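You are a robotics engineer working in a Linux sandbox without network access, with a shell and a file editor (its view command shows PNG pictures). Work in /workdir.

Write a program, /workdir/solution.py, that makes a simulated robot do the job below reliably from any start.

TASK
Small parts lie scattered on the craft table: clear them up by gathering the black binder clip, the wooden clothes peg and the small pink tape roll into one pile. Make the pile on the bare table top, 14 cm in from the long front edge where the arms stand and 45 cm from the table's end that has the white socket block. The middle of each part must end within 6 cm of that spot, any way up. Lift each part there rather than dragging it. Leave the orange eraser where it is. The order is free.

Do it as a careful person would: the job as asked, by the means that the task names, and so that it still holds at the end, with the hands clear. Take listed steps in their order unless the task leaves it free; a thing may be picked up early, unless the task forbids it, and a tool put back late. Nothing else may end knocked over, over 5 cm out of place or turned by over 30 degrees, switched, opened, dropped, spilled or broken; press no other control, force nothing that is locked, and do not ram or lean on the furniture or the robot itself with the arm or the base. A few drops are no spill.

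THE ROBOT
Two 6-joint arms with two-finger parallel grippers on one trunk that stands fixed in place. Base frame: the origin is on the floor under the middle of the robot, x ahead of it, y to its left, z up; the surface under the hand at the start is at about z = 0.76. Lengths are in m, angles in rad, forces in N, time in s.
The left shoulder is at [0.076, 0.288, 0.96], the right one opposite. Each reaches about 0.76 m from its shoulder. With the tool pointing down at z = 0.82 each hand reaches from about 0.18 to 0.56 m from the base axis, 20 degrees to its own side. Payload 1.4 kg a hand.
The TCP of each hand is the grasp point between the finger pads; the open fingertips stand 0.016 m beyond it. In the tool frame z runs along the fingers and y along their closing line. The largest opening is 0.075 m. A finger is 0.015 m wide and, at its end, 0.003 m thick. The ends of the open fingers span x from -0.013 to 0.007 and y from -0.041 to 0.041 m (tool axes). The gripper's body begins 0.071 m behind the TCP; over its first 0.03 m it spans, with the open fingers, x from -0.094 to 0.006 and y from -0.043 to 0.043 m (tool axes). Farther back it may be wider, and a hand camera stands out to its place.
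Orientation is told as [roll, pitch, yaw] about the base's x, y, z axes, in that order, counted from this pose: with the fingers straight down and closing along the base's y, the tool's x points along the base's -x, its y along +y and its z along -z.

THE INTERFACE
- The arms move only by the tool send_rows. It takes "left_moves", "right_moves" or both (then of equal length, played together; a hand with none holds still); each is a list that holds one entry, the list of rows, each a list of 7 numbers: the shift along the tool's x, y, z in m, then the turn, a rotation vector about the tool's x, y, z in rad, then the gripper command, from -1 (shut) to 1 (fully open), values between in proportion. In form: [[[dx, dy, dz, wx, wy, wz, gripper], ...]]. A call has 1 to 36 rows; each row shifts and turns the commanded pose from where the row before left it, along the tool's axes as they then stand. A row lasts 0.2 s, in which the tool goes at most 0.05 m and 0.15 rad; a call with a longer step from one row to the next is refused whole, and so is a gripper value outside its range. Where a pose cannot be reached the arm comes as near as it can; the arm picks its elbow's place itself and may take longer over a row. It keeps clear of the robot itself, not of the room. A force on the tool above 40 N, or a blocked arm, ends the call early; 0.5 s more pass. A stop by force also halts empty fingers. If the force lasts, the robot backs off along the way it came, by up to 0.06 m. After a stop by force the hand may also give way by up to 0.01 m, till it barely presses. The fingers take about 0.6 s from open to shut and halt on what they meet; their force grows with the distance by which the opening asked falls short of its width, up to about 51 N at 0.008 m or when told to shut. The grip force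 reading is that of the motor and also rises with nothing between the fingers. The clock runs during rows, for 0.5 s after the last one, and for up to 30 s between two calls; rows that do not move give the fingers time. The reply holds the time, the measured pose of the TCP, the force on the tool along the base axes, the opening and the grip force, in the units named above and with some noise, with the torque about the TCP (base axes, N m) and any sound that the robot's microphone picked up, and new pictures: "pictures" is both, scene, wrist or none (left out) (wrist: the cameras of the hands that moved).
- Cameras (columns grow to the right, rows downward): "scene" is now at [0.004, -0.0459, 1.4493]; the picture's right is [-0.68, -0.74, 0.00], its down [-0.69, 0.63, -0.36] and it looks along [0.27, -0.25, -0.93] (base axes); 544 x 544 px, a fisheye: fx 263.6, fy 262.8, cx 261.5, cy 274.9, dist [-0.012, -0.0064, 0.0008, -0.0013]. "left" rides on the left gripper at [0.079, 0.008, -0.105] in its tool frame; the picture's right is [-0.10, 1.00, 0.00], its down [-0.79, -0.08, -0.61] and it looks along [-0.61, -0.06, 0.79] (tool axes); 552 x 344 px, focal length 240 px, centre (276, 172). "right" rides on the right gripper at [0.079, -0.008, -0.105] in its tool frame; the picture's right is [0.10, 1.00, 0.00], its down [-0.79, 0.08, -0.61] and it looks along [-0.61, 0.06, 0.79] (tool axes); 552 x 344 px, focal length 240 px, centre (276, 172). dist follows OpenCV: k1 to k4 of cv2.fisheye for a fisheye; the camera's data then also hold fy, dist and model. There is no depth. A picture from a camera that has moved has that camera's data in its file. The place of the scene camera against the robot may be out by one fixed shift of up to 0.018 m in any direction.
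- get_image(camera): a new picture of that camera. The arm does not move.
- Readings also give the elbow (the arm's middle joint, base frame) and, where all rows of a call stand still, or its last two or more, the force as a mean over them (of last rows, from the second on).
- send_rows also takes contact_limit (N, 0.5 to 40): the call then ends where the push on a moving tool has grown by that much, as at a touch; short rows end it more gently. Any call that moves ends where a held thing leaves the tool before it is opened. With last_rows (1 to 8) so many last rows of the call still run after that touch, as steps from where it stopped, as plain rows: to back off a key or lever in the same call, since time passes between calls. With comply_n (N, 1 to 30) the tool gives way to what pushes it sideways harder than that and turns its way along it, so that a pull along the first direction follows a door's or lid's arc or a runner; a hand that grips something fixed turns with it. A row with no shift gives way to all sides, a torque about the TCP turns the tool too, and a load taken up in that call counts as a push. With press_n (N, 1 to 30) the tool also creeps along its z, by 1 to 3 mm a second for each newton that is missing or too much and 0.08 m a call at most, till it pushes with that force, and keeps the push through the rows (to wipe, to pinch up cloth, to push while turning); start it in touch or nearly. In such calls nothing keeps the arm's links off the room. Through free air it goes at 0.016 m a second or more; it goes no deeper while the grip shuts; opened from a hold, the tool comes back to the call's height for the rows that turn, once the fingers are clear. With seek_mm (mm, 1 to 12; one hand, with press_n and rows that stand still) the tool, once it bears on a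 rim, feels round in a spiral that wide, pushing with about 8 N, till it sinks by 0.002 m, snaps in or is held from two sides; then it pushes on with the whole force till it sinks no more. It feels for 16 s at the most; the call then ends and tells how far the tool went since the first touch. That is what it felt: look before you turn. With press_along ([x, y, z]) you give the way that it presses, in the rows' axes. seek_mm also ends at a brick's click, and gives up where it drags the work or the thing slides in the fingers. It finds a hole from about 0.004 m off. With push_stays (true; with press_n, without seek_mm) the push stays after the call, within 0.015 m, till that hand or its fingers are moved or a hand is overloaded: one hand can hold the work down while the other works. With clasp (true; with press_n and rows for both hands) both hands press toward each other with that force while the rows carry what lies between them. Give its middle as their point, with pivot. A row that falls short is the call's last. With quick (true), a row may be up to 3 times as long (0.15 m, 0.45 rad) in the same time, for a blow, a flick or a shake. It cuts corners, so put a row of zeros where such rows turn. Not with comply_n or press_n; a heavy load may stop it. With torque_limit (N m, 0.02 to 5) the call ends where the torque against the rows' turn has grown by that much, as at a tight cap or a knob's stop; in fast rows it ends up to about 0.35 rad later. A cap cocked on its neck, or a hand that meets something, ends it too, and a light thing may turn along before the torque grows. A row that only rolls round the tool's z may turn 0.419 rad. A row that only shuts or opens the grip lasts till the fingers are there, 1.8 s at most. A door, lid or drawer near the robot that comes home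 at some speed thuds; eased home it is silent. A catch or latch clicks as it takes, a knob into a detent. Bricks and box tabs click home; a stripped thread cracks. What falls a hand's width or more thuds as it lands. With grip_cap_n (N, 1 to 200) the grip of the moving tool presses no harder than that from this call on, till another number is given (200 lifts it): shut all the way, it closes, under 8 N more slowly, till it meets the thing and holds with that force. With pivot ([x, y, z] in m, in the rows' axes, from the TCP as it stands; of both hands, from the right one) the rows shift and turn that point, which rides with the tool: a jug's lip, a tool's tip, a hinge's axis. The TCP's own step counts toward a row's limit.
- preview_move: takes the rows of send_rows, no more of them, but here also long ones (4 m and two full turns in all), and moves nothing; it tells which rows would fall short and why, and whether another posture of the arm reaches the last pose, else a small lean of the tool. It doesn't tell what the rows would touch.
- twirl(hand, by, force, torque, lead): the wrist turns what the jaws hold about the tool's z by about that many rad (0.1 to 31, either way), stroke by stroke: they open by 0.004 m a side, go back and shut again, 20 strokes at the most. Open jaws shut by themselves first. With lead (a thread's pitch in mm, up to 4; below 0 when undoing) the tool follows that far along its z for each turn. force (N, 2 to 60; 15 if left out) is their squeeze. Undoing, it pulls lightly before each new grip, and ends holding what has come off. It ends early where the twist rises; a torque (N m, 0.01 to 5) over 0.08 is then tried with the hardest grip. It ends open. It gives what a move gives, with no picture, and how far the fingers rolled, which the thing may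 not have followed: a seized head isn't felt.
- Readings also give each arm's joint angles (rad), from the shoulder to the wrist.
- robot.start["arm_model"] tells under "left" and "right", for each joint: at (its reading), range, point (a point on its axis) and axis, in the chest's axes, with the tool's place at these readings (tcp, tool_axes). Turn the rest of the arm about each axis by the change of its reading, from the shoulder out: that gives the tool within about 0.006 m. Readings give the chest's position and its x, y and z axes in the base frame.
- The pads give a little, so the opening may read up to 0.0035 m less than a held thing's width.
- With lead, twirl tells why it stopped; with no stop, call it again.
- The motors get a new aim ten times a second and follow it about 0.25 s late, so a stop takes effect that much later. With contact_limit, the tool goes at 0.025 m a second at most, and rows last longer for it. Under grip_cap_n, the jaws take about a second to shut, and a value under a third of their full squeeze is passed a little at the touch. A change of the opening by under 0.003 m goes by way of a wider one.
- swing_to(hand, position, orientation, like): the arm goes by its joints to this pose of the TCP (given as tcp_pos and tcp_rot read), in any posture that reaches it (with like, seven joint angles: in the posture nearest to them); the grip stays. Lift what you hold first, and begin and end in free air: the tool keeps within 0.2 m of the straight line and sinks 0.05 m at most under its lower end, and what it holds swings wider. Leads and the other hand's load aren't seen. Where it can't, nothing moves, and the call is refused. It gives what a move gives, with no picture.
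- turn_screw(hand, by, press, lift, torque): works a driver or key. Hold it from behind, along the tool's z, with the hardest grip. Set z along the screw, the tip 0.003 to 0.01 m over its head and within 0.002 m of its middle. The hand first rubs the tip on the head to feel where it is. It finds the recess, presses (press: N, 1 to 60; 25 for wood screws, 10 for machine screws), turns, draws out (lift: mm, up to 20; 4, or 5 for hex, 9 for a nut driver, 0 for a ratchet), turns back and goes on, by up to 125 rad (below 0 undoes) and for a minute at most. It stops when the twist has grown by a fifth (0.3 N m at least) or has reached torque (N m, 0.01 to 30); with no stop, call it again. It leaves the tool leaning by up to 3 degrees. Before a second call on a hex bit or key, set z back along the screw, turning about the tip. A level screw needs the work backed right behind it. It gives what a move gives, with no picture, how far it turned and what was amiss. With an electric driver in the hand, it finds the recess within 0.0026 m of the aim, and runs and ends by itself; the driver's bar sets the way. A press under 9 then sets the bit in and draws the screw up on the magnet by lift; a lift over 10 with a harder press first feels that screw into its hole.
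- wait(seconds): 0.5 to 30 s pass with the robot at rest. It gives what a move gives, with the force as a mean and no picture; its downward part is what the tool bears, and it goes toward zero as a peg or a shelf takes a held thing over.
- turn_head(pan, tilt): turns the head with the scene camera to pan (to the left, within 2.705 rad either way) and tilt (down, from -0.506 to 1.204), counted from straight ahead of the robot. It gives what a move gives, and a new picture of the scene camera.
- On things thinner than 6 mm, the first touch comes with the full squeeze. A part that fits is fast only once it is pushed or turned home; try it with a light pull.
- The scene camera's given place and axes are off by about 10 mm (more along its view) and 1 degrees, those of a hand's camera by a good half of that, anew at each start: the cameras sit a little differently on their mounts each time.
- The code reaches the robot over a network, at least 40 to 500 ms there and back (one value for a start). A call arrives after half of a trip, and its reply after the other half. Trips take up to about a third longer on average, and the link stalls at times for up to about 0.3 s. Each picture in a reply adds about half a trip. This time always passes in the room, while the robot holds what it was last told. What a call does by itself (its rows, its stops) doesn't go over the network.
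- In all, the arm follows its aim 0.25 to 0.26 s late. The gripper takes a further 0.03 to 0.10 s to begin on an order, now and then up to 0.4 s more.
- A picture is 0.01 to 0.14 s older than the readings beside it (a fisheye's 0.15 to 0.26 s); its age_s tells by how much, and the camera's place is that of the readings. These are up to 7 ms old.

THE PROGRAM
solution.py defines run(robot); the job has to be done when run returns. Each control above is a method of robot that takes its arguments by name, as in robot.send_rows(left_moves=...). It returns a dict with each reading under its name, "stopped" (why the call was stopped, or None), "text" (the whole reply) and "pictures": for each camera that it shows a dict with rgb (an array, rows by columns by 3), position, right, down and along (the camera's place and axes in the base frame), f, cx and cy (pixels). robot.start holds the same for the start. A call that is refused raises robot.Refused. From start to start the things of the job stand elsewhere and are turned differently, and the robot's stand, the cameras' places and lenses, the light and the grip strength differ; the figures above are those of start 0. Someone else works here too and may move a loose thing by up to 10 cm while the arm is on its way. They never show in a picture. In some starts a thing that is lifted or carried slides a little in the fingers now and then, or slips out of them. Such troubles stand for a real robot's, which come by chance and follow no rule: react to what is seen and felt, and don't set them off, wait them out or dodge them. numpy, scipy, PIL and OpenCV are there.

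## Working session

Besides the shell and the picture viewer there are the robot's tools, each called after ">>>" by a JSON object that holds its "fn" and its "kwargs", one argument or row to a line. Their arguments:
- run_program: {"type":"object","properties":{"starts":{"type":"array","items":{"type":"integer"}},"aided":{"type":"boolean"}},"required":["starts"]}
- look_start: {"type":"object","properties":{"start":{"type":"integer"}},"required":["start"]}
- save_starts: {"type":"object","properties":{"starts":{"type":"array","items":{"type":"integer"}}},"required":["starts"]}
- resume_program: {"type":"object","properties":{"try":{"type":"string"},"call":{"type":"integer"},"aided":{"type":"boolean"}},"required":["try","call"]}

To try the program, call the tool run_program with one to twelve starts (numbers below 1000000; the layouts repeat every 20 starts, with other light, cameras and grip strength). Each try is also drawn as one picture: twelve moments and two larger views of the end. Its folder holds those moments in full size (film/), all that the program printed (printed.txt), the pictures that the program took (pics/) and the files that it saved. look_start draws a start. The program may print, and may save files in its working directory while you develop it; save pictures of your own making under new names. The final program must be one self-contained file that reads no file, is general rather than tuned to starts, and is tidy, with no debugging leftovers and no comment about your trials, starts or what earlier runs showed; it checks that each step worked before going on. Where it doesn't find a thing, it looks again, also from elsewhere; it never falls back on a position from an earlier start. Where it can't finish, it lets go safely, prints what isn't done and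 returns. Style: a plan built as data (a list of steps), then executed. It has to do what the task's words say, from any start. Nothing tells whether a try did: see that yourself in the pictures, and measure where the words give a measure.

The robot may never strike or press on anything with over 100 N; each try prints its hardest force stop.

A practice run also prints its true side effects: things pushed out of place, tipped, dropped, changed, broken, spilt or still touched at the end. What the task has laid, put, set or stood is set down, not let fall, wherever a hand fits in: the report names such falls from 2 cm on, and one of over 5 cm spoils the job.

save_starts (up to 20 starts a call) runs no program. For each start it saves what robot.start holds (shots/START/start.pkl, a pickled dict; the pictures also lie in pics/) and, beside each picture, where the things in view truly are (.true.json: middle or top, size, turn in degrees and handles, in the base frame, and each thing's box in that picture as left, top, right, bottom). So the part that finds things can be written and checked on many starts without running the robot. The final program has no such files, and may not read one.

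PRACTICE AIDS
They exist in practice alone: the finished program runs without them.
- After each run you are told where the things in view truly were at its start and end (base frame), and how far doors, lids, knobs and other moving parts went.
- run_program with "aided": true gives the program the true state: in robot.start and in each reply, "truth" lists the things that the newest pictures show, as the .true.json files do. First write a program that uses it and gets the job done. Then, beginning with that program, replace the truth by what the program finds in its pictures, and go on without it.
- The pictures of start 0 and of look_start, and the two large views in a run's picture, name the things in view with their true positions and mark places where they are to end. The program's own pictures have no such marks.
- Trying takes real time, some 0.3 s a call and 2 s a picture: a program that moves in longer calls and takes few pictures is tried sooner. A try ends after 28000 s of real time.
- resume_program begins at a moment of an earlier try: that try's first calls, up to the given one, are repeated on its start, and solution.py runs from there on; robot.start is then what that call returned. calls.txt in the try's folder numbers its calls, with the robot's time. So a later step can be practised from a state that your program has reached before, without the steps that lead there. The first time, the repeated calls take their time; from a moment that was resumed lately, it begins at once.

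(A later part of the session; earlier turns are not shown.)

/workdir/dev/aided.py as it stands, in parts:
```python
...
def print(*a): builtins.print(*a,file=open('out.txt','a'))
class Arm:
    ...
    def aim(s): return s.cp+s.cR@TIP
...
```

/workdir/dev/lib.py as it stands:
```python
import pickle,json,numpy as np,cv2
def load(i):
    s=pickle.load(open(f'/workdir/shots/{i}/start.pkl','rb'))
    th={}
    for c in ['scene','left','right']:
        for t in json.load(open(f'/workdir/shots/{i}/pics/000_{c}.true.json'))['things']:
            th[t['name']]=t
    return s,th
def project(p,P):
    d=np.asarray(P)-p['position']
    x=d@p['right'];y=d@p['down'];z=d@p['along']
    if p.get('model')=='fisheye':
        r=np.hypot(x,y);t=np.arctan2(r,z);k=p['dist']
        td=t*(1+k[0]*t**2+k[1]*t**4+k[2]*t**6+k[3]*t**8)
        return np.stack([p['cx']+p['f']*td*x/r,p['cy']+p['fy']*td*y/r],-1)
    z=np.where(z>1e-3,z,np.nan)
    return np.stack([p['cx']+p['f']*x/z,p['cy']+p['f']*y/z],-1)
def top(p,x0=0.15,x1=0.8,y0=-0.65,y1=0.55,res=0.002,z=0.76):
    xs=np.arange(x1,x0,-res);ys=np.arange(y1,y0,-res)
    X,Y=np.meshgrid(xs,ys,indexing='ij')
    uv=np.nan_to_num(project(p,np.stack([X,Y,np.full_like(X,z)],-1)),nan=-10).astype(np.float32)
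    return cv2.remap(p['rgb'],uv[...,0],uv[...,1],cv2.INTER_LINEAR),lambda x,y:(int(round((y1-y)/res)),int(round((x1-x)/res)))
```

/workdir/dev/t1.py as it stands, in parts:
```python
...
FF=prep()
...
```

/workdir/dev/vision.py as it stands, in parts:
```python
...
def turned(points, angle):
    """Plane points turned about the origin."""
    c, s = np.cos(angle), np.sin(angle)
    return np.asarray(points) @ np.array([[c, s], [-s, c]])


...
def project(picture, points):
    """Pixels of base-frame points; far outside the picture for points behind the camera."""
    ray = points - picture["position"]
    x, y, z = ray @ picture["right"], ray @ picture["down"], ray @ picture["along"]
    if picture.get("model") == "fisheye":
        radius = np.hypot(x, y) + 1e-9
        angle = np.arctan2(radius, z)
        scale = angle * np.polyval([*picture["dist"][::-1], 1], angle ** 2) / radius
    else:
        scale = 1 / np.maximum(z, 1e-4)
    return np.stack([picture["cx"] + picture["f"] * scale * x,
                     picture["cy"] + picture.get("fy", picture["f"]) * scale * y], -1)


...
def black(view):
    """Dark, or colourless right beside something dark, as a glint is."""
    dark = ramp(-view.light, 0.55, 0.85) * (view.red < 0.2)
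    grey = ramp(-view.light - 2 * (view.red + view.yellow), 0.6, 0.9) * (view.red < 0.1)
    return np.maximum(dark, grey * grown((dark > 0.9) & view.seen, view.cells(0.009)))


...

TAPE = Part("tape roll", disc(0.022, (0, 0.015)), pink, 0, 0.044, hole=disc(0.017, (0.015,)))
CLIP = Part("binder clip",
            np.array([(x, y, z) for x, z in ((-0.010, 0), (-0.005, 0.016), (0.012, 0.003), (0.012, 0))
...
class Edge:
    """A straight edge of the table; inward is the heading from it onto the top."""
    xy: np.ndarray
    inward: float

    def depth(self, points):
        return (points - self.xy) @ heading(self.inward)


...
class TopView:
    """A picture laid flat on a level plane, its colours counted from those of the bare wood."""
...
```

View /workdir/pics/a.png

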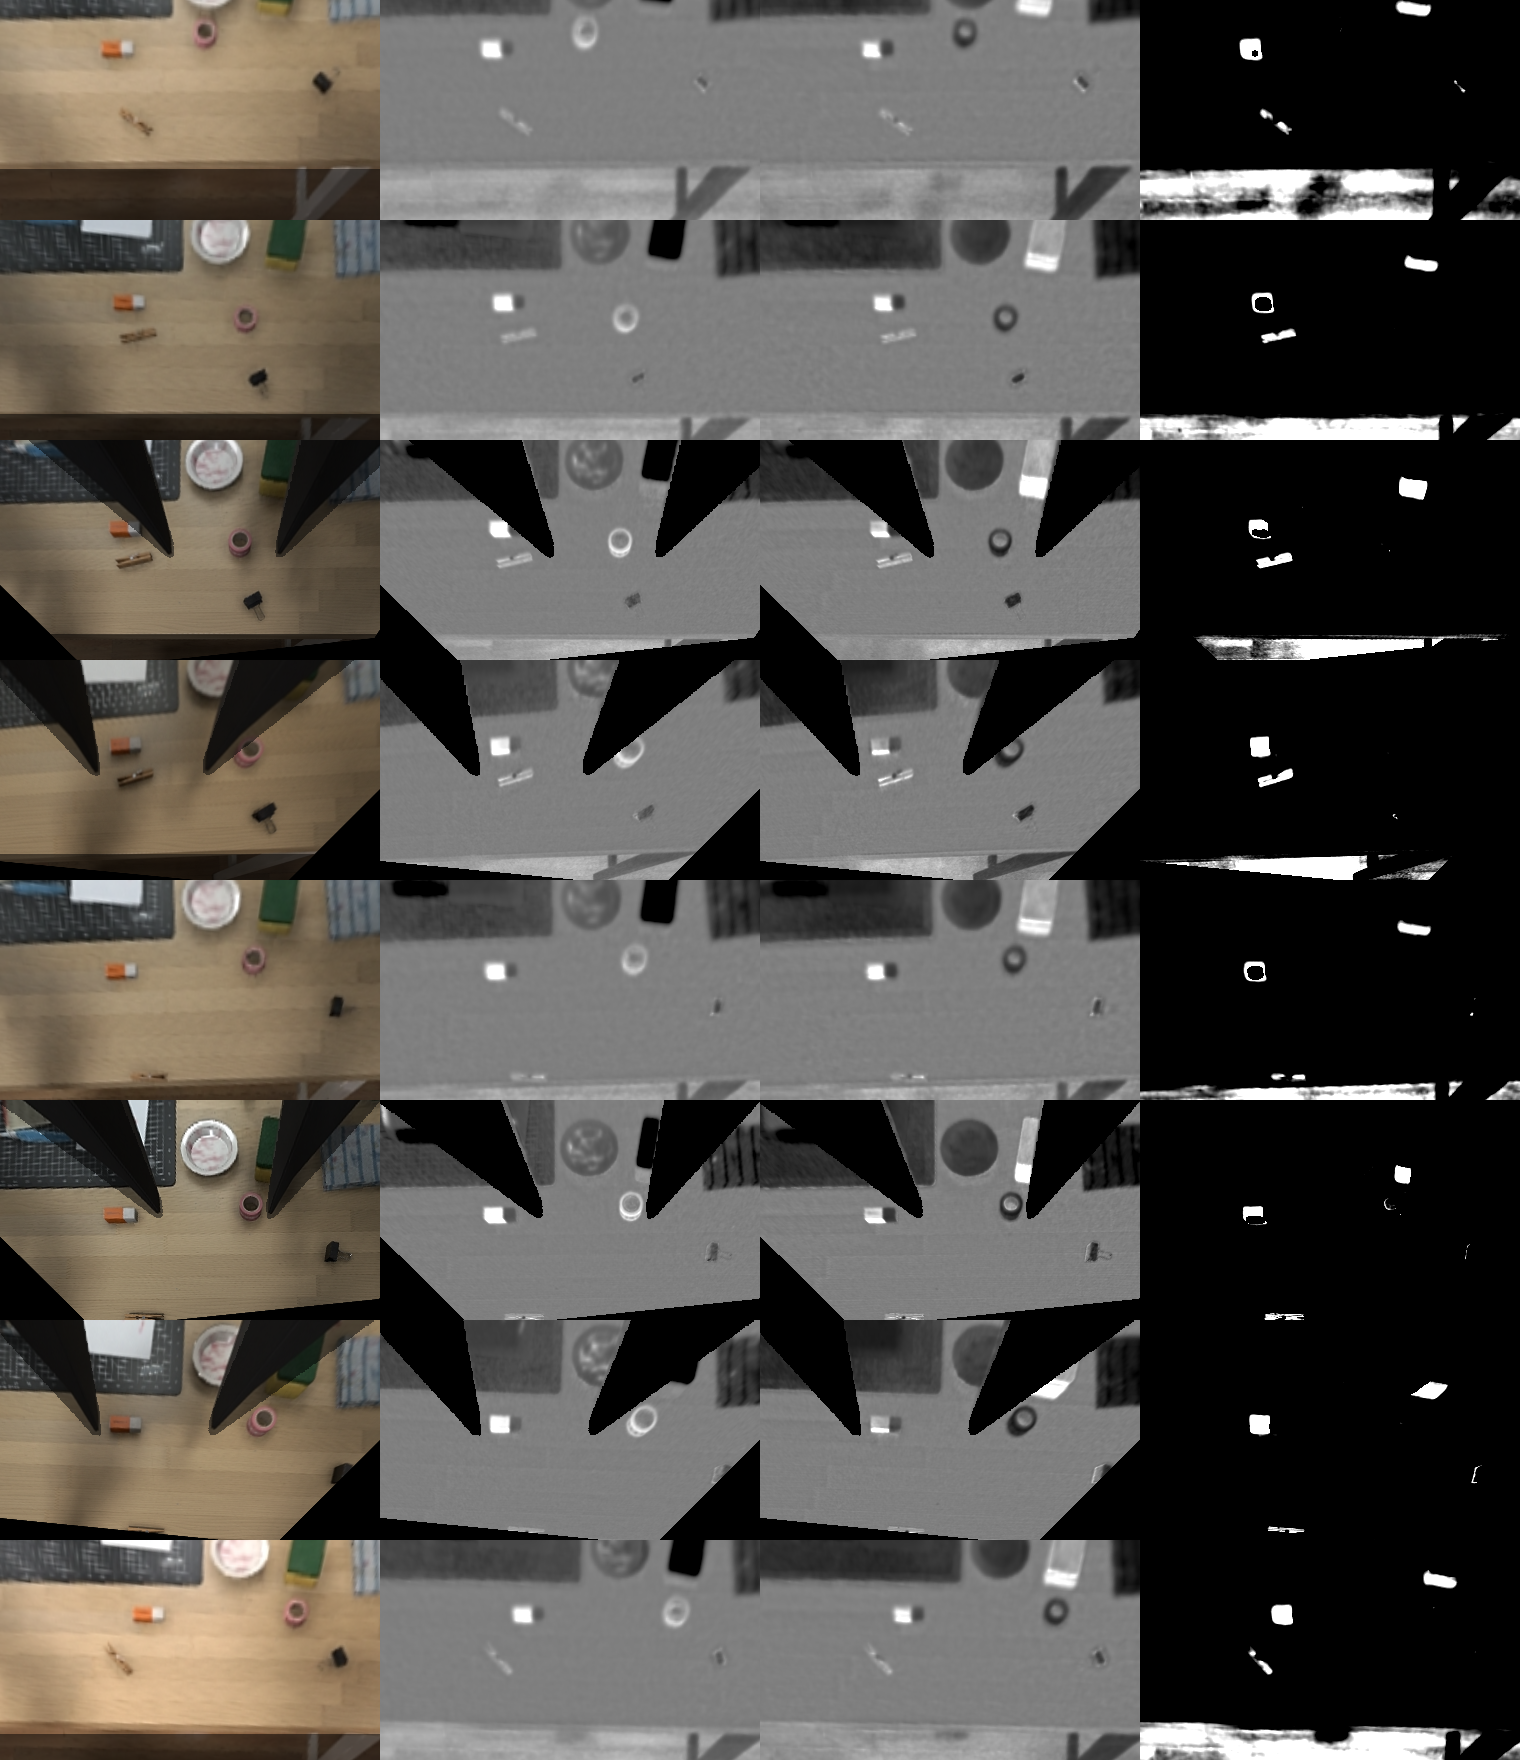

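```bash
cd /workdir/dev; cat > t4.py <<'EOF'
from t1 import *
np.set_printoptions(precision=2)
for f in FF:
    if f['tag']=='scene' and f['i']==3 or f['tag']=='survey' and f['cam']=='left' and f['o'][f['cam']+'_grip_width']<0.07 or f['tag']=='touch clothes peg':
        v=TopView(f['pic'],(0.5,-0.0),(0.22,0.38),0.002,edges=[Edge(f['corner']+[0.004,0],0),Edge(f['corner'],np.pi/2)]);v.pic=f['pic']
        warm=((v.red+0.6*v.yellow>0.08)&v.seen&v.table&(v.yellow>-0.03))
        R=cv2.GaussianBlur(v.red,(0,0),1.5);Y=cv2.GaussianBlur(v.yellow,(0,0),1.5)
        out=[]
        for c in(np.array(f['th']['clothes peg']['centre'][:2]),f['goal']+[0.075,0.14],f['goal']+[0.15,-0.17]):
            m=warm&(np.linalg.norm(v.xy-c,axis=2)<0.045)
            out.append(np.array([np.median(v.red[m]),R[m].max(),np.median(v.yellow[m]),Y[m].max()]) if m.sum()>15 else None)
        print(f['run'][4:].ljust(8),f['tag'][:6],*out)
EOF
python3 t4.py | sort -k2,2 -s
```

```text
start1   scene [0.07 0.1  0.07 0.12] [0.32 0.42 0.26 0.41] [0.01 0.02 0.29 0.34]
start2   scene [0.07 0.08 0.08 0.09] [0.35 0.44 0.28 0.43] [0.01 0.04 0.32 0.37]
start3   scene [0.07 0.07 0.07 0.08] [0.34 0.42 0.27 0.39] [0.01 0.02 0.3  0.34]
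start9   scene [0.08 0.1  0.1  0.12] [0.29 0.43 0.2  0.36] [0.   0.02 0.31 0.35]
start4   scene [0.07 0.09 0.08 0.11] [0.28 0.4  0.2  0.39] [0.02 0.04 0.3  0.36]
start5   scene [0.07 0.09 0.08 0.11] [0.33 0.43 0.25 0.41] [0.01 0.03 0.3  0.34]
start6   scene [0.08 0.12 0.09 0.11] [0.33 0.43 0.25 0.4 ] [0.02 0.03 0.29 0.34]
start7   scene [0.07 0.11 0.08 0.12] [0.32 0.43 0.27 0.46] [0.01 0.02 0.3  0.36]
start8   scene [0.07 0.08 0.07 0.09] [0.17 0.33 0.1  0.32] [0.01 0.02 0.2  0.27]
start1   survey [0.11 0.14 0.12 0.18] None [0.02 0.03 0.39 0.44]
start2   survey [0.08 0.13 0.08 0.16] None [0.01 0.01 0.17 0.23]
start3   survey [0.09 0.15 0.11 0.18] [0.35 0.52 0.25 0.66] None
start9   survey [0.11 0.15 0.14 0.21] [0.29 0.52 0.25 0.73] [-0.01  0.04  0.39  0.46]
start4   survey [0.11 0.15 0.13 0.19] [0.36 0.53 0.23 0.65] [0.02 0.05 0.41 0.47]
start5   survey [0.07 0.1  0.07 0.11] [0.32 0.49 0.12 0.55] [0.01 0.03 0.37 0.43]
start6   survey [0.11 0.12 0.11 0.14] [0.25 0.55 0.05 0.7 ] [-0.13 -0.13  0.41  0.37]
start7   survey [0.08 0.14 0.08 0.17] None [0.   0.03 0.36 0.45]
start8   survey [0.08 0.14 0.09 0.2 ] [0.31 0.54 0.18 0.75] [0.01 0.03 0.38 0.44]
start1   touch  [0.1  0.15 0.1  0.22] None None
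start2   touch  [0.09 0.12 0.09 0.17] None None
start3   touch  [0.07 0.13 0.09 0.18] None None
start9   touch  [0.09 0.47 0.08 0.62] [0.44 0.51 0.34 0.74] None
start4   touch  [0.1  0.15 0.11 0.21] [0.32 0.58 0.13 0.96] None
start5   touch  [0.08 0.1  0.09 0.12] None None
start6   touch  [0.09 0.16 0.09 0.19] None None
start7   touch  [0.09 0.23 0.09 0.25] [0.24 0.55 0.09 0.88] None
start8   touch  [0.1  0.13 0.09 0.16] [0.43 0.53 0.36 0.66] None
start10  scene [0.08 0.34 0.07 0.32] [0.34 0.45 0.26 0.43] [-0.    0.01  0.27  0.3 ]
start11  scene [0.07 0.09 0.08 0.11] [0.35 0.45 0.31 0.46] [0.02 0.03 0.31 0.38]
start12  scene [0.08 0.1  0.09 0.13] [0.31 0.45 0.22 0.43] [0.01 0.03 0.31 0.36]
start14  scene [0.09 0.12 0.11 0.15] [0.32 0.46 0.22 0.42] [0.01 0.03 0.33 0.41]
start18  scene [0.09 0.13 0.1  0.15] [0.31 0.45 0.21 0.38] [0.01 0.03 0.33 0.39]
start19  scene [0.09 0.12 0.11 0.16] [0.38 0.46 0.33 0.43] [0.   0.02 0.18 0.26]
start20  scene [0.06 0.07 0.08 0.08] [0.34 0.44 0.24 0.39] [0.01 0.02 0.31 0.34]
start10  survey [0.1  0.14 0.11 0.18] [0.27 0.49 0.14 0.57] [0.01 0.03 0.37 0.42]
start11  survey [0.1  0.13 0.11 0.19] [0.33 0.47 0.16 0.51] None
start12  survey [0.1  0.15 0.11 0.17] [0.32 0.48 0.13 0.53] None
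start14  survey [0.13 0.2  0.15 0.33] [0.42 0.52 0.31 0.81] [0.01 0.05 0.41 0.59]
start18  survey [0.11 0.19 0.13 0.27] [0.43 0.53 0.35 0.76] [0.03 0.05 0.42 0.49]
start19  survey [0.08 0.11 0.08 0.13] [0.39 0.5  0.22 0.61] [0.01 0.04 0.4  0.45]
start20  survey [0.09 0.11 0.1  0.13] [0.42 0.51 0.35 0.68] [0.03 0.04 0.41 0.45]
start10  touch  [0.08 0.11 0.09 0.14] [0.48 0.5  0.51 0.59] None
start11  touch  [0.09 0.14 0.09 0.2 ] [0.29 0.55 0.1  0.77] None
start12  touch  [0.09 0.17 0.11 0.23] [0.47 0.51 0.4  0.62] None
start14  touch  [0.09 0.16 0.11 0.2 ] [0.36 0.46 0.33 0.52] None
start18  touch  [0.09 0.18 0.12 0.21] None None
start19  touch  [0.09 0.12 0.09 0.16] None [0.01 0.02 0.41 0.39]
start20  touch  [0.09 0.11 0.1  0.15] [0.28 0.58 0.1  0.89] None
bad 006_start5 left [ 0.1  1.2 -0.1 -1.2] [ 3.2  1.4 -2.9]
```

```bash
cd /workdir/dev; python3 - <<'EOF'
from lib import *
np.set_printoptions(precision=3,suppress=True)
s,th=load(0)
print(s.keys())
m=s['arm_model']['right']
for k in m: print(k,np.array(m[k]))
print({k:(v if k!='rgb' else v.shape) for k,v in s['pictures']['right'].items()})
for i in range(20):
    s,th=load(i);print(i,s['left_tcp_pos'],s['right_tcp_pos'],s['left_tcp_rot'],s['left_grip_width'],s['chest position'],s['head pan, tilt'])
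EOF
cat ../runs/006_start4/calls.txt | head -20; grep -h "out of reach" ../runs/*/out.txt ../runs/*/printed.txt | head -3 | cut -c1-600
```

```text
dict_keys(['stopped', 'text', 'time', 'left_tcp_pos', 'left_tcp_rot', 'left_wrist_force', 'left_ft_torque', 'left_grip_width', 'left_finger_force', 'left_joint angles', 'left_elbow', 'right_tcp_pos', 'right_tcp_rot', 'right_wrist_force', 'right_ft_torque', 'right_grip_width', 'right_finger_force', 'right_joint angles', 'right_elbow', 'chest position', 'chest axes', 'head pan, tilt', 'pictures', 'arm_model'])
at [0.016 0.315 0.    1.645 1.176 1.565 0.016]
range [[-2.583  3.019]
 [-1.536  2.059]
 [ 0.     0.   ]
 [ 0.035  3.054]
 [-1.536  1.536]
 [ 0.035  3.107]
 [-2.059  2.059]]
point [[ 0.06  -0.3   -0.041]
 [ 0.08  -0.3    0.   ]
 [ 0.08  -0.3    0.   ]
 [ 0.162 -0.298  0.251]
 [ 0.411 -0.294  0.213]
 [ 0.451 -0.294  0.14 ]
 [ 0.412 -0.294  0.104]]
axis [[ 0.     0.     1.   ]
 [-0.016  1.     0.   ]
 [ 0.     0.     0.   ]
 [-0.016  1.     0.   ]
 [-0.016  1.     0.   ]
 [-1.    -0.016 -0.005]
 [ 0.004  0.006 -1.   ]]
slides [False False False False False False False]
tcp [ 0.368 -0.293 -0.027]
tool_axes [[-1.     0.001 -0.004]
 [ 0.001  1.     0.006]
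 [ 0.004  0.006 -1.   ]]
{'position': array([ 0.288, -0.301,  1.037]), 'right': array([-0.097,  0.995,  0.005]), 'down': array([0.784, 0.073, 0.616]), 'along': array([ 0.613,  0.064, -0.788]), 'f': 240.0, 'cx': 276.0, 'cy': 172.0, 'age_s': 0.133, 'rgb': (344, 552, 3)}
0 [0.3223, 0.0828, 0.9338] [0.3682, -0.2935, 0.9327] [-0.009, 0.0, -0.003] 0.0751 [-0.0, -0.0, 0.96] [-0.744, 1.201]
1 [0.2671, 0.0618, 0.988] [0.3047, -0.1351, 1.0116] [0.003, -0.009, -0.002] 0.075 [0.0002, 0.0001, 0.96] [0.192, 0.955]
2 [0.2885, 0.1714, 0.9836] [0.3078, -0.1285, 0.96] [0.004, -0.007, 0.0] 0.075 [0.0001, 0.0001, 0.96] [0.518, 1.201]
3 [0.2615, 0.0761, 1.0044] [0.3189, -0.2319, 0.9891] [-0.012, 0.0, -0.002] 0.0751 [-0.0001, 0.0001, 0.9601] [0.25, 1.073]
4 [0.2687, 0.0423, 0.9339] [0.3334, -0.2093, 0.9695] [-0.012, 0.002, -0.005] 0.0752 [0.0, -0.0002, 0.96] [0.241, 1.201]
5 [0.3172, 0.1003, 0.9336] [0.3775, -0.2373, 0.9559] [-0.007, 0.0, -0.003] 0.075 [-0.0001, 0.0001, 0.96] [0.211, 1.201]
6 [0.3097, 0.1223, 0.9836] [0.3408, -0.1975, 0.9327] [0.014, 0.009, -0.004] 0.0751 [0.0001, 0.0001, 0.96] [-0.557, 1.201]
7 [0.304, 0.1387, 0.9689] [0.3229, -0.5268, 0.956] [0.005, -0.002, -0.004] 0.0749 [-0.0001, -0.0, 0.9599] [-0.204, 1.201]
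8 [0.2579, 0.0853, 1.0078] [0.3232, -0.2224, 0.9981] [-0.01, 0.004, -0.003] 0.0749 [0.0, 0.0002, 0.96] [-0.023, 1.112]
9 [0.2671, 0.0511, 1.0027] [0.2978, -0.256, 0.9789] [-0.009, 0.002, -0.005] 0.0751 [0.0, 0.0001, 0.96] [-0.609, 0.864]
10 [0.3137, 0.1156, 0.9654] [0.3345, -0.2083, 0.9328] [0.002, -0.007, -0.005] 0.0752 [-0.0002, 0.0, 0.96] [-0.279, 0.625]
11 [0.344, 0.1923, 0.9698] [0.3893, -0.199, 0.9323] [0.01, 0.009, -0.002] 0.0752 [-0.0, -0.0001, 0.9599] [0.052, 1.201]
12 [0.3121, 0.1213, 0.9706] [0.2898, -0.1642, 0.983] [0.002, -0.009, -0.004] 0.0752 [0.0, 0.0, 0.96] [-0.703, 1.201]
13 [0.2677, 0.0478, 0.9709] [0.2263, -0.4983, 1.0212] [-0.01, 0.0, -0.003] 0.0748 [-0.0001, 0.0001, 0.96] [-0.038, 0.906]
14 [0.3203, 0.099, 0.9332] [0.3355, -0.2059, 0.9621] [0.005, -0.005, 0.002] 0.075 [-0.0002, 0.0, 0.9602] [-0.469, 1.185]
15 [0.3711, 0.131, 0.9337] [0.2633, -0.4587, 1.0077] [-0.005, 0.002, -0.002] 0.0747 [-0.0001, 0.0, 0.96] [0.305, 1.089]
16 [0.3174, 0.0984, 0.9784] [0.3203, -0.2257, 0.9901] [-0.007, 0.002, -0.005] 0.0751 [-0.0, -0.0001, 0.96] [-0.028, 0.901]
17 [0.3091, 0.123, 0.9838] [0.3918, -0.2209, 0.9329] [-0.007, 0.0, -0.004] 0.0748 [-0.0, 0.0, 0.9601] [-0.368, 1.201]
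18 [0.3703, 0.1385, 0.9339] [0.3701, -0.2455, 0.9335] [0.004, -0.005, -0.002] 0.0751 [-0.0001, 0.0, 0.9599] [-0.18, 1.201]
19 [0.2659, 0.0679, 0.9855] [0.3341, -0.2091, 0.9329] [0.0, -0.005, 0.0] 0.0753 [-0.0, -0.0001, 0.9602] [-0.281, 1.087]
1 3.0 s send_rows
2 5.4 s send_rows
3 6.8 s turn_head
4 8.8 s send_rows
5 10.9 s send_rows
6 13.8 s send_rows
7 15.7 s send_rows
8 17.7 s send_rows
9 20.6 s send_rows
10 22.5 s send_rows
11 24.6 s send_rows
12 26.8 s send_rows
13 29.4 s send_rows
14 30.7 s send_rows
15 31.9 s send_rows
16 33.2 s send_rows
17 35.2 s send_rows
18 36.1 s send_rows
19 39.5 s send_rows
20 41.1 s send_rows
```

```bash
cd /workdir; ls dev; wc -l dev/vision.py solution.py; grep -n "def " dev/vision.py; grep -rh "reach" runs/*/printed.txt runs/*/out.txt | head -3 | cut -c1-500
```

```text
aided.py
cal.py
clipv.py
data.py
feat.py
kin.py
lib.py
masks.pkl
mont.py
t1.py
t2.py
t3.py
t4.py
tips.py
tips2.py
vision.py
vt.py
  295 dev/vision.py
  130 solution.py
  425 total
20:def rot(vector):
24:def heading(angle):
28:def turned(points, angle):
34:def wrapped(angle, period=2 * np.pi):
38:def ramp(value, low, high):
42:def box(xs, ys, zs):
46:def disc(radius, zs):
50:def project(picture, points):
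64:def fill_hull(image, pixels, value=1):
69:def grown(mask, radius):
89:def pink(view):
93:def black(view):
100:def tan(view):
123:    def placed(self, points):
128:    def middle(self):
138:    def depth(self, points):
147:    def __init__(self, picture, centre, reach, cell, level=TABLE_Z, edges=()):
161:    def cells(self, length):
164:    def set_table(self, edges):
184:    def spread(self, values, mask, radius, default):
191:    def outline(self, points):
197:    def find_edge(self, guess, span, length):
223:    def find(self, part):
242:    def fit(self, part, layers, xy, yaws, slide):
249:        def stencil(points):
253:        def total(layer, mask):
273:def finger_corners(opening, side):
282:def fingertip_pixels(pictures):
```

```bash
cd /workdir/dev; cat > main.py <<'EOF'
"""Gather the tape roll, the binder clip and the clothes peg into one pile on the table.

The head camera finds the table and the parts roughly. The arms know their own poses only
roughly too, so whatever has to be exact is measured close to the fingertips with the hand
cameras, and the height of the table is felt. Lengths are in m, angles in rad.
"""
from dataclasses import dataclass
from itertools import cycle, islice, product

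import cv2
import numpy as np
from scipy.optimize import least_squares
from scipy.spatial import cKDTree
from scipy.spatial.transform import Rotation

TABLE_Z = 0.76
SPOT_FROM_FRONT = 0.14
SPOT_FROM_END = 0.45   # the end with the socket block, on the robot's right
WELL_PLACED = 0.042    # the task allows 0.06 from the spot; the rest is kept for errors
PLACED = 0.052

HOVER, LOW, CARRY, HIGH = 0.07, 0.03, 0.038, 0.20  # heights of the fingertips over the table
FULL_OPENING = 0.075
GRIP_FORCE = 18
TRIES = 10

TOOL_DOWN = np.diag([-1.0, 1.0, -1.0])
TIP = np.array([0.0, 0.0, 0.016])  # between the fingertips, in the tool frame
X, Y, Z, ROLL, PITCH, YAW = range(6)


# ---------------------------------------------------------------- geometry

def heading(angle):
    return np.array([np.cos(angle), np.sin(angle)])


def turned(points, angle):
    """Plane points turned about the origin."""
    c, s = np.cos(angle), np.sin(angle)
    return np.asarray(points) @ np.array([[c, s], [-s, c]])


def wrapped(angle, period=2 * np.pi):
    return (angle + period / 2) % period - period / 2


def ramp(value, low, high):
    return np.clip((value - low) / (high - low), 0, 1)


def grid(*axes):
    return np.array(list(product(*axes)), float)


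def disc(radius, heights):
    return np.array([(*radius * heading(a), z) for a in np.arange(24) * np.pi / 12 for z in heights])


def tool_frame(pose):
    """TCP and tool axes of a pose (or of many): the fingertips' x, y, z, then roll, pitch, yaw."""
    axes = Rotation.from_euler("xyz", pose[..., ROLL:]).as_matrix() @ TOOL_DOWN
    return pose[..., :ROLL] - axes @ TIP, axes


def at_height(pose, z):
    pose = np.array(pose, float)
    pose[..., Z] = z
    return pose


def project(picture, points):
    """Pixels of base-frame points; far outside the picture for points behind the camera."""
    ray = points - picture["position"]
    x, y, z = ray @ picture["right"], ray @ picture["down"], ray @ picture["along"]
    if picture.get("model") == "fisheye":
        radius = np.hypot(x, y) + 1e-9
        angle = np.arctan2(radius, z)
        scale = angle * np.polyval([*picture["dist"][::-1], 1], angle ** 2) / radius
    else:
        scale = 1 / np.maximum(z, 1e-4)
    return np.stack([picture["cx"] + picture["f"] * scale * x,
                     picture["cy"] + picture.get("fy", picture["f"]) * scale * y], -1)


def hull_mask(shape, pixels):
    hull = cv2.convexHull(np.round(np.clip(pixels, -2000, 2000) * 16).astype(np.int32))
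    return cv2.fillConvexPoly(np.zeros(shape, np.uint8), hull, 1, shift=4) > 0


def grown(mask, radius):
    kernel = cv2.getStructuringElement(cv2.MORPH_ELLIPSE, (2 * radius + 1,) * 2)
    return cv2.dilate(mask.astype(np.uint8), kernel) > 0


@dataclass
class Edge:
    """A straight edge of the table; inward is the heading from it onto the top."""
    xy: np.ndarray
    inward: float

    def depth(self, points):
        return (points - self.xy) @ heading(self.inward)

    def moved_in(self, distance):
        return Edge(self.xy + distance * heading(self.inward), self.inward)

    def beside(self, xy):
        """The same edge, given by its point nearest to xy."""
        return Edge(xy - self.depth(xy) * heading(self.inward), self.inward)


# ---------------------------------------------------------------- the parts

def pink(view):
    return ramp(np.minimum(view.red, -view.yellow), 0.075, 0.165)


def black(view):
    """Dark, or colourless right beside something dark, as a glint is."""
    dark = ramp(-view.light, 0.55, 0.85) * (view.red < 0.2)
    grey = ramp(-view.light - 2 * (view.red + view.yellow), 0.6, 0.9) * (view.red < 0.1)
    return np.maximum(dark, grey * grown((dark > 0.9) & view.seen, view.cells(0.009)))


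def tan(view):
    """A little warmer than the table, but neither yellow nor at the fringe of something orange."""
    orange = view.blurred(view.red * (view.yellow > 0), 0.003) > 0.27
    warm = ramp(view.red + 0.6 * view.yellow, 0.05, 0.13)
    warm *= (view.yellow > -0.03) & (view.yellow < 2.5 * view.red + 0.03)
    return warm * ~grown(orange, view.cells(0.01))


@dataclass(eq=False)
class Part:
    """A part in its own frame: the origin on the table under the grasp, the jaws closing along y."""
    name: str
    colour: object          # top view -> how much each of its cells looks like the body
    body: np.ndarray        # corners of the solid that has this colour
    period: float           # the turn after which it looks the same; 0 if it is round
    least_score: float      # what a fit needs to count as a sighting
    leeway: float           # how far along x from the origin it may be gripped
    slot: tuple             # its place in the pile: from the spot inward, and away from the end
    middle: float = 0.0     # x of the middle of the whole part
    hole: np.ndarray = None
    wires: np.ndarray = None

    @property
    def width(self):
        return np.ptp(self.body[:, Y])

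    @property
    def footprint(self):
        """Points that fill the part's outline on the table."""
        corners = self.body if self.wires is None else np.r_[self.body, self.wires]
        hull = cv2.convexHull(corners[:, :Z].astype(np.float32))
        points = grid(*[np.arange(-0.048, 0.049, 0.003)] * 2)
        return points[[cv2.pointPolygonTest(hull, tuple(point), True) > -0.001 for point in points]]


TAPE = Part("tape roll", pink, disc(0.0215, (0, 0.015)), period=0, least_score=0.3,
            leeway=0.005, slot=(0.027, -0.012), hole=disc(0.017, (0.015,)))
CLIP = Part("binder clip", black,
            np.array([(x, y, z) for x, z in ((-0.010, 0), (-0.005, 0.017), (0.012, 0.003), (0.012, 0))
                      for y in (-0.016, 0.016)]),
            period=2 * np.pi, least_score=0.4, leeway=0.005, slot=(-0.027, -0.012), middle=0.016,
            wires=grid((0.020, 0.042), (-0.006, 0.006), (0.002,)))
PEG = Part("clothes peg", tan, grid((-0.035, 0.035), (-0.006, 0.006), (0, 0.010)), period=np.pi,
           least_score=0.3, leeway=0.012, slot=(0.0, 0.028))
PARTS = (TAPE, CLIP, PEG)


@dataclass
class Sighting:
    part: Part
    xy: np.ndarray
    yaw: float
    score: float = 0.0

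    def laid_out(self, points):
        """Points of the part's frame, where it lies; a z stays the height over the table."""
        return np.c_[self.xy + turned(points[:, :Z], self.yaw), points[:, Z:]]

    @property
    def middle(self):
        return self.xy + self.part.middle * heading(self.yaw)


# ---------------------------------------------------------------- seeing

class TopView:
    """A picture laid flat on the table, its colours counted from those of the bare wood."""

    def __init__(self, picture, centre, reach, cell, level, edges):
        self.camera, self.cell, self.level = picture["position"], cell, level
        self.origin = np.asarray(centre) - reach
        shape = np.round(2 * np.broadcast_to(reach, 2) / cell).astype(int)
        self.xy = self.origin + cell * np.stack(np.indices(shape), -1)
        pixels = project(picture, np.dstack([self.xy, np.full(shape, level)]))
        pixels = np.clip(pixels, -9, 9999).astype(np.float32)
        clear = picture.get("clear", np.ones(picture["rgb"].shape[:2])).astype(np.float32)
        self.seen = cv2.remap(clear, pixels, None, cv2.INTER_LINEAR) > 0.99
        smooth = cv2.GaussianBlur(picture["rgb"].astype(np.float32), (0, 0), 0.6)
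        r, g, b = cv2.split(np.log(cv2.remap(smooth, pixels, None, cv2.INTER_LINEAR) + 5))
        self.raw = np.dstack([r - g, g - b, g])
        self.set_table(edges)

    def cells(self, length):
        return max(1, int(round(length / self.cell)))

    def blurred(self, layer, radius):
        return cv2.GaussianBlur(layer.astype(np.float32), (0, 0), radius / self.cell)

    def set_table(self, edges):
        """Take the table to lie within these edges (the front one first) and learn its colour."""
        self.table = self.seen & np.all([edge.depth(self.xy) > 0 for edge in edges], axis=0)
        if self.table.sum() < 100:
            self.table[:] = False
        depth = edges[0].depth(self.xy)
        pool = self.table if self.table.any() else ~self.table
        sample = self.raw[pool & (depth < depth[pool].min() + 0.15)]
        sample = sample[sample[:, 2] >= np.percentile(sample[:, 2], 90) - 0.8]
        wood = np.broadcast_to(np.median(sample, axis=0), self.raw.shape)
        for tolerance, darkest in ((1.3, -1.0), (1.0, -0.6), (1.0, -0.4)):
            red, yellow, light = cv2.split(self.raw - wood)
            bare = self.table & (np.hypot(red / 0.045, yellow / 0.07) < tolerance) & (light > darkest)
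            wood = self.local_mean(bare, 0.012, self.local_mean(bare, 0.05, wood))
        self.red, self.yellow, self.light = cv2.split(self.raw - wood)
        self.woody = np.hypot(self.red / 0.06, self.yellow / 0.1) < 1
        self.clutter = self.blurred(self.table & ~(self.woody & (self.light > -1)), 0.002) > 0.5

    def local_mean(self, mask, radius, default):
        """The mean colour of the masked cells nearby, giving way to the default where they are few."""
        size = (2 * self.cells(radius) + 1,) * 2
        weight = cv2.blur(cv2.blur(mask.astype(np.float32), size), size)[..., None]
        total = cv2.blur(cv2.blur(self.raw * mask[..., None], size), size)
        return (total + 0.03 * default) / (weight + 0.03)

    def shown(self, points):
        """Where points at a height over the table show in the view, as (column, row)."""
        height = self.camera[Z] - self.level
        xy = self.camera[:Z] + (points[:, :Z] - self.camera[:Z]) * height / (height - points[:, Z:])
        return ((xy - self.origin) / self.cell)[:, ::-1]

    def clutter_around(self, sighting):
        """The places where something other than this part lies on the table."""
        part = sighting.part
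        own = np.r_[part.body, np.c_[part.footprint, np.zeros(len(part.footprint))]]
        own = hull_mask(self.seen.shape, self.shown(sighting.laid_out(own)))
        return self.xy[self.clutter & ~grown(own, self.cells(0.006))]

    def find_edge(self, guess, span, stretch):
        """The line where the wood ends, or None; within span of the guess, over a stretch of it."""
        band = self.cells(0.008)
        offsets = self.cell * np.arange(-self.cells(span) - 3 * band, self.cells(span) + band + 1)
        strip = np.stack(np.meshgrid(offsets, np.arange(*stretch, 0.003)), -1)
        layers = np.dstack([self.raw, self.woody & self.seen, self.seen]).astype(np.float32)
        best, best_score = None, 0.3
        for inward in guess.inward + np.radians(np.arange(-8, 8.1, 0.5)):
            points = guess.xy + turned(strip, inward)
            cells = ((points - self.origin) / self.cell)[..., ::-1].astype(np.float32)
            sums = np.cumsum(cv2.remap(layers, cells, None, cv2.INTER_LINEAR), axis=1)
            bands = (sums[:, band:] - sums[:, :-band]) / band
            beyond, outer, inner = bands[:, :-3 * band], bands[:, 2 * band:-band], bands[:, 3 * band:]
            seen = np.minimum(inner[..., 4], outer[..., 4]) > 0.99
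            change = np.linalg.norm((outer - inner)[..., :3] / (0.06, 0.12, 0.8), axis=2)
            score = np.tanh(change) * inner[..., 3] * (1 - 0.7 * beyond[..., 3]) * seen
            score = score.sum(0) / np.maximum(seen.sum(0), 25)
            at = score.argmax()
            if score[at] > best_score:
                best_score = score[at]
                best = Edge(points[seen[:, at], at + 3 * band].mean(0), inward)
        return best

    def fits(self, part):
        """The part's outline fitted to each blob of its colour."""
        colour = part.colour(self) * self.table
        bright = np.clip(self.light * 100 + 150, 0, 255).astype(np.uint8)
        thin = cv2.absdiff(bright, cv2.medianBlur(bright, 2 * self.cells(0.005) + 1)) / 100
        solid = grown((self.blurred(self.clutter, 0.004) > 0.7) | (colour > 0.5), self.cells(0.003))
        lines = ramp(thin, 0.04, 0.2) * self.table * ~solid
        litter = np.maximum(colour, 0.7 * self.clutter) + 0.1 * ~self.table
        layers = np.dstack([colour, self.table, litter, lines]).astype(np.float32)
        blobs = self.blurred(colour, 0.009) - self.blurred(np.maximum(colour, self.clutter), 0.03) / 2
        peaks = (blobs > 0.04) & (blobs == cv2.dilate(blobs, np.ones((self.cells(0.04),) * 2)))
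        lone = blobs - self.blurred(self.clutter, 0.04)
        for xy in self.xy[peaks][np.argsort(-lone[peaks])[:8]]:
            rough = self.fit(part, layers, xy, np.arange(0, max(part.period, 0.1), np.radians(15)), 0.03)
            if rough.score > 0.1:
                turns = np.radians(np.arange(-10, 11, 2)) if part.period else np.zeros(1)
                yield self.fit(part, layers, rough.xy, rough.yaw + turns, 0.012)

    def fit(self, part, layers, xy, yaws, slide):
        """Slide and turn the outline about a place, for the part's colour in it and wood around it."""
        size, slide = self.cells(0.06), self.cells(slide)
        centre = np.round(self.shown(np.array([[*xy, 0.006]]))[0])
        crop = cv2.warpAffine(layers, np.c_[np.eye(2), size + slide - centre], (2 * (size + slide) + 1,) * 2)
        colour, table, litter, lines = cv2.split(crop)

        def stencil(points, yaw):
            pixels = self.shown(Sighting(part, xy, yaw).laid_out(points)) - centre + size
            return hull_mask((2 * size + 1,) * 2, pixels)

        def total(layer, mask):
            return cv2.matchTemplate(layer, mask.astype(np.float32), cv2.TM_CCORR)

        best = Sighting(part, xy, 0.0)
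        for yaw in yaws:
            body = stencil(part.body, yaw)
            rim = grown(body, self.cells(0.008)) & ~body
            if part.hole is not None:
                body &= ~stencil(part.hole, yaw)
            score = total(colour, body) / (1 + 0.4 * body.sum() + 0.6 * total(table, body) + total(litter, rim))
            if part.wires is not None:
                handle = stencil(part.wires, yaw)
                score *= 0.85 + 0.5 * total(lines, handle) / (1 + handle.sum())
            if score.max() > best.score:
                at = np.array(np.unravel_index(score.argmax(), score.shape))
                best = Sighting(part, xy + (at - slide) * self.cell, yaw, float(score.max()))
        return best

    def find(self, part):
        """The best sighting of the part, or None."""
        return max((fit for fit in self.fits(part) if fit.score > part.least_score),
                   key=lambda fit: fit.score, default=None)


def gripper_hulls(opening):
    """The corners of hulls round both fingers and the gripper's body, in the tool frame."""
    half = opening / 2
    finger = np.r_[grid((-0.005, 0.003), (half, half + 0.003), (0.016,)),
                   grid((-0.020, 0.007), (half, half + 0.014), (-0.030,)),
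                   grid((-0.045, 0.008), (half, half + 0.030), (-0.071,))]
    return finger, finger * (1, -1, 1), grid((-0.06, 0.008), (-0.068, 0.068), (-0.064, -0.085))


def fingertip_pixels(pictures):
    """The open fingertips: the two peaks of the dark shape that all these pictures share."""
    top, left = 105, 150
    windows = [cv2.GaussianBlur(p["rgb"][top:225, left:400, 0], (0, 0), 0.7) for p in pictures]
    bright = np.log(np.max(windows, axis=0) + 5.0)
    dark = bright < np.mean(np.percentile(bright, (4, 50)))
    labels = cv2.connectedComponents(dark.astype(np.uint8))[1]
    fingers = dark & np.isin(labels, labels[-1])
    skyline = np.where(fingers.any(0), fingers.argmax(0), len(fingers))
    columns = np.arange(len(skyline))
    first = skyline.argmin()
    second = np.where(abs(columns - first) > 90, skyline, len(fingers)).argmin()
    return np.array([(left + columns[(abs(columns - peak) < 12) & (skyline <= skyline[peak] + 3)].mean(),
                      top + skyline[peak]) for peak in sorted((first, second))])


# ---------------------------------------------------------------- moving

class Hand:
    """One arm with its gripper and camera."""

    def __init__(self, robot, side):
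        self.robot, self.side = robot, side
        self.outward = 1 if side == "left" else -1
        self.origin = np.zeros(3)   # added to the readings, so that both hands agree on places
        self.mount = np.zeros(3)    # how far the camera is from its given place, in the tool frame
        self.level = TABLE_Z        # the height at which this hand last felt the table
        self.opening = FULL_OPENING
        self.read(robot.start)
        self.aim = self.pose.copy()
        model, chest = robot.start["arm_model"][side], np.array(robot.start["chest position"])
        real = np.ptp(model["range"], axis=1) > 0
        self.angles, self.ranges, self.joint_axes, self.joint_points = (
            np.array(model[key])[real] for key in ("at", "range", "axis", "point"))
        self.joint_points += chest
        self.home_tcp, self.home_axes = model["tcp"] + chest, np.transpose(model["tool_axes"])

    def read(self, reply):
        angles = reply[self.side + "_tcp_rot"]
        axes = Rotation.from_euler("xyz", angles).as_matrix() @ TOOL_DOWN
        self.pose = np.r_[reply[self.side + "_tcp_pos"] + axes @ TIP + self.origin, angles]
        self.width = reply[self.side + "_grip_width"]

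    def shift_frame(self, shift):
        for place in (self.origin, self.pose, self.aim):
            place[:Z] += shift

    def from_shoulder(self, xy):
        return xy - (self.joint_points[0] + self.origin)[:Z]

    def bearing(self, xy):
        x, y = self.from_shoulder(xy)
        return np.arctan2(y, x)

    def reaches(self, poses):
        """Which of these poses the arm can take with its joints well within their ranges."""
        goal_tcp, goal_axes = tool_frame(poses.reshape(-1, 6))
        low, high = self.ranges[:, 0] + 0.12, self.ranges[:, 1] - 0.12
        low[2] = 0.6  # a nearly straight elbow is soft
        angles = np.tile(self.angles, (len(goal_tcp), 1))
        for _ in range(20):
            turn, shift, joints = np.tile(np.eye(3), (len(angles), 1, 1)), self.origin, []
            for axis, point, change in zip(self.joint_axes, self.joint_points, (angles - self.angles).T):
                joints.append((turn @ axis, turn @ point + shift))
                turn = turn @ Rotation.from_rotvec(np.outer(change, axis)).as_matrix()
                shift = joints[-1][1] - turn @ point
            tcp = turn @ self.home_tcp + shift
            twist = Rotation.from_matrix(goal_axes @ (turn @ self.home_axes).swapaxes(1, 2)).as_rotvec()
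            error = np.c_[goal_tcp - tcp, 0.2 * twist][..., None]
            slopes = np.stack([np.c_[np.cross(axis, tcp - point), 0.2 * axis] for axis, point in joints], 1)
            step = np.linalg.solve(slopes @ slopes.swapaxes(1, 2) + 1e-4 * np.eye(6), slopes @ error)
            angles = np.clip(angles + np.clip(step[..., 0], -0.4, 0.4), low, high)
        return (np.linalg.norm(error, axis=(1, 2)) < 0.001).reshape(poses.shape[:-1])

    def reaches_down(self, poses):
        """Which of these poses it can take both on the table and at carrying height."""
        return self.reaches(np.stack([at_height(poses, TABLE_Z + h) for h in (0, CARRY + 0.01)])).all(0)

    def move(self, pose=None, opening=None, step=0.035, **options):
        """Go straight to the pose and set the opening; tells whether nothing cut the move short."""
        pose = self.aim if pose is None else np.array(pose, float)
        self.opening = self.opening if opening is None else min(opening, FULL_OPENING)
        way = pose - self.aim
        count = max(np.linalg.norm(way[:ROLL]) / step, np.linalg.norm(way[ROLL:]) / 0.12)
        tcp, axes = tool_frame(np.linspace(self.aim, pose, int(np.clip(np.ceil(count), 1, 35)) + 1))
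        inverse = axes[:-1].swapaxes(1, 2)
        rows = np.c_[(inverse @ np.diff(tcp, axis=0)[..., None])[..., 0],
                     Rotation.from_matrix(inverse @ axes[1:]).as_rotvec()]
        grip = float(2 * self.opening / FULL_OPENING - 1)
        rows = [row + [grip] for row in rows.tolist() + [[0.0] * 6]]
        reply = self.robot.send_rows(**{self.side + "_moves": [rows]}, **options)
        self.read(reply)
        complete = not reply["stopped"] and "out of reach" not in reply["text"]
        self.aim = (pose if complete else self.pose).copy()
        return complete

    def rise(self):
        if self.aim[Z] < TABLE_Z + CARRY + 0.009:
            self.move(at_height(self.aim, TABLE_Z + CARRY + 0.01), step=0.015)

    def hover(self, xy, height, yaw=None, lean=(0, 0), opening=FULL_OPENING):
        """Go over a place, leaning forward as little as need be, or as near to it as the arm gets."""
        bearing = self.bearing(xy)
        poses = np.array([(*(xy - back * heading(bearing)), TABLE_Z + height, lean[0], lean[1] - tilt, facing)
                          for back in np.arange(0, 0.2, 0.02)
                          for facing in (bearing if yaw is None else yaw, bearing)
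                          for tilt in np.radians(np.arange(0, 46, 5)) if tilt - lean[1] < 0.8])
        reachable = poses[self.reaches(poses)]
        self.rise()
        return len(reachable) > 0 and self.move(reachable[0], opening)

    def park(self):
        """Take the hand up and to its own side, out of the head camera's view of the table."""
        place = np.array([0.27, 0.42 * self.outward]) + self.origin[:Z]
        if np.linalg.norm(self.pose[:ROLL] - (*place, TABLE_Z + HIGH)) < 0.03:
            return True
        return self.hover(place, HIGH, yaw=0)

    def touch_down(self):
        """Lower the hand until it stalls, then take the pressure off; tells whether it met something."""
        self.move(at_height(self.aim, TABLE_Z - 0.006), step=0.008)
        for _ in range(5):
            before = self.pose[Z]
            self.move(at_height(self.aim, self.aim[Z] - 0.005))
            if before - self.pose[Z] < 0.002 and self.pose[Z] - self.aim[Z] > 0.007:
                self.move(at_height(self.aim, self.pose[Z]))
                under_tips = self.pose[Z] - self.width / 2 * abs(np.sin(self.pose[ROLL]))
                self.level = np.clip(under_tips, TABLE_Z - 0.01, TABLE_Z + 0.01)
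                return True
        return False

    def look(self):
        """A picture from the corrected camera place, with the pixels that the gripper leaves clear."""
        reply = self.robot.get_image(camera=self.side)
        self.read(reply)
        tcp, axes = tool_frame(self.pose)
        picture = dict(reply["pictures"][self.side])
        picture["position"] = picture["position"] + self.origin + axes @ self.mount
        covered = [hull_mask(picture["rgb"].shape[:2], project(picture, tcp + hull @ axes.T))
                   for hull in gripper_hulls(self.width)]
        picture["clear"] = ~grown(np.any(covered, axis=0), 2)
        return picture

    def calibrate(self):
        """Correct the camera's place so that the fingertips show where the readings put them."""
        pictures = [self.look()]
        for xy in ((0.32, 0.27), (0.33, 0.09), (0.38, 0.18), (0.30, 0.02), (0.38, 0.33)):
            self.hover(np.multiply(xy, (1, self.outward)), HIGH, yaw=0, lean=(0, -0.15))
            pictures.append(self.look())
            if len(pictures) < 3:
                continue
            tcp, axes = tool_frame(self.pose)
            tips, seen = grid((0.002,), (-0.039, 0.039), (0.016,)), fingertip_pixels(pictures)
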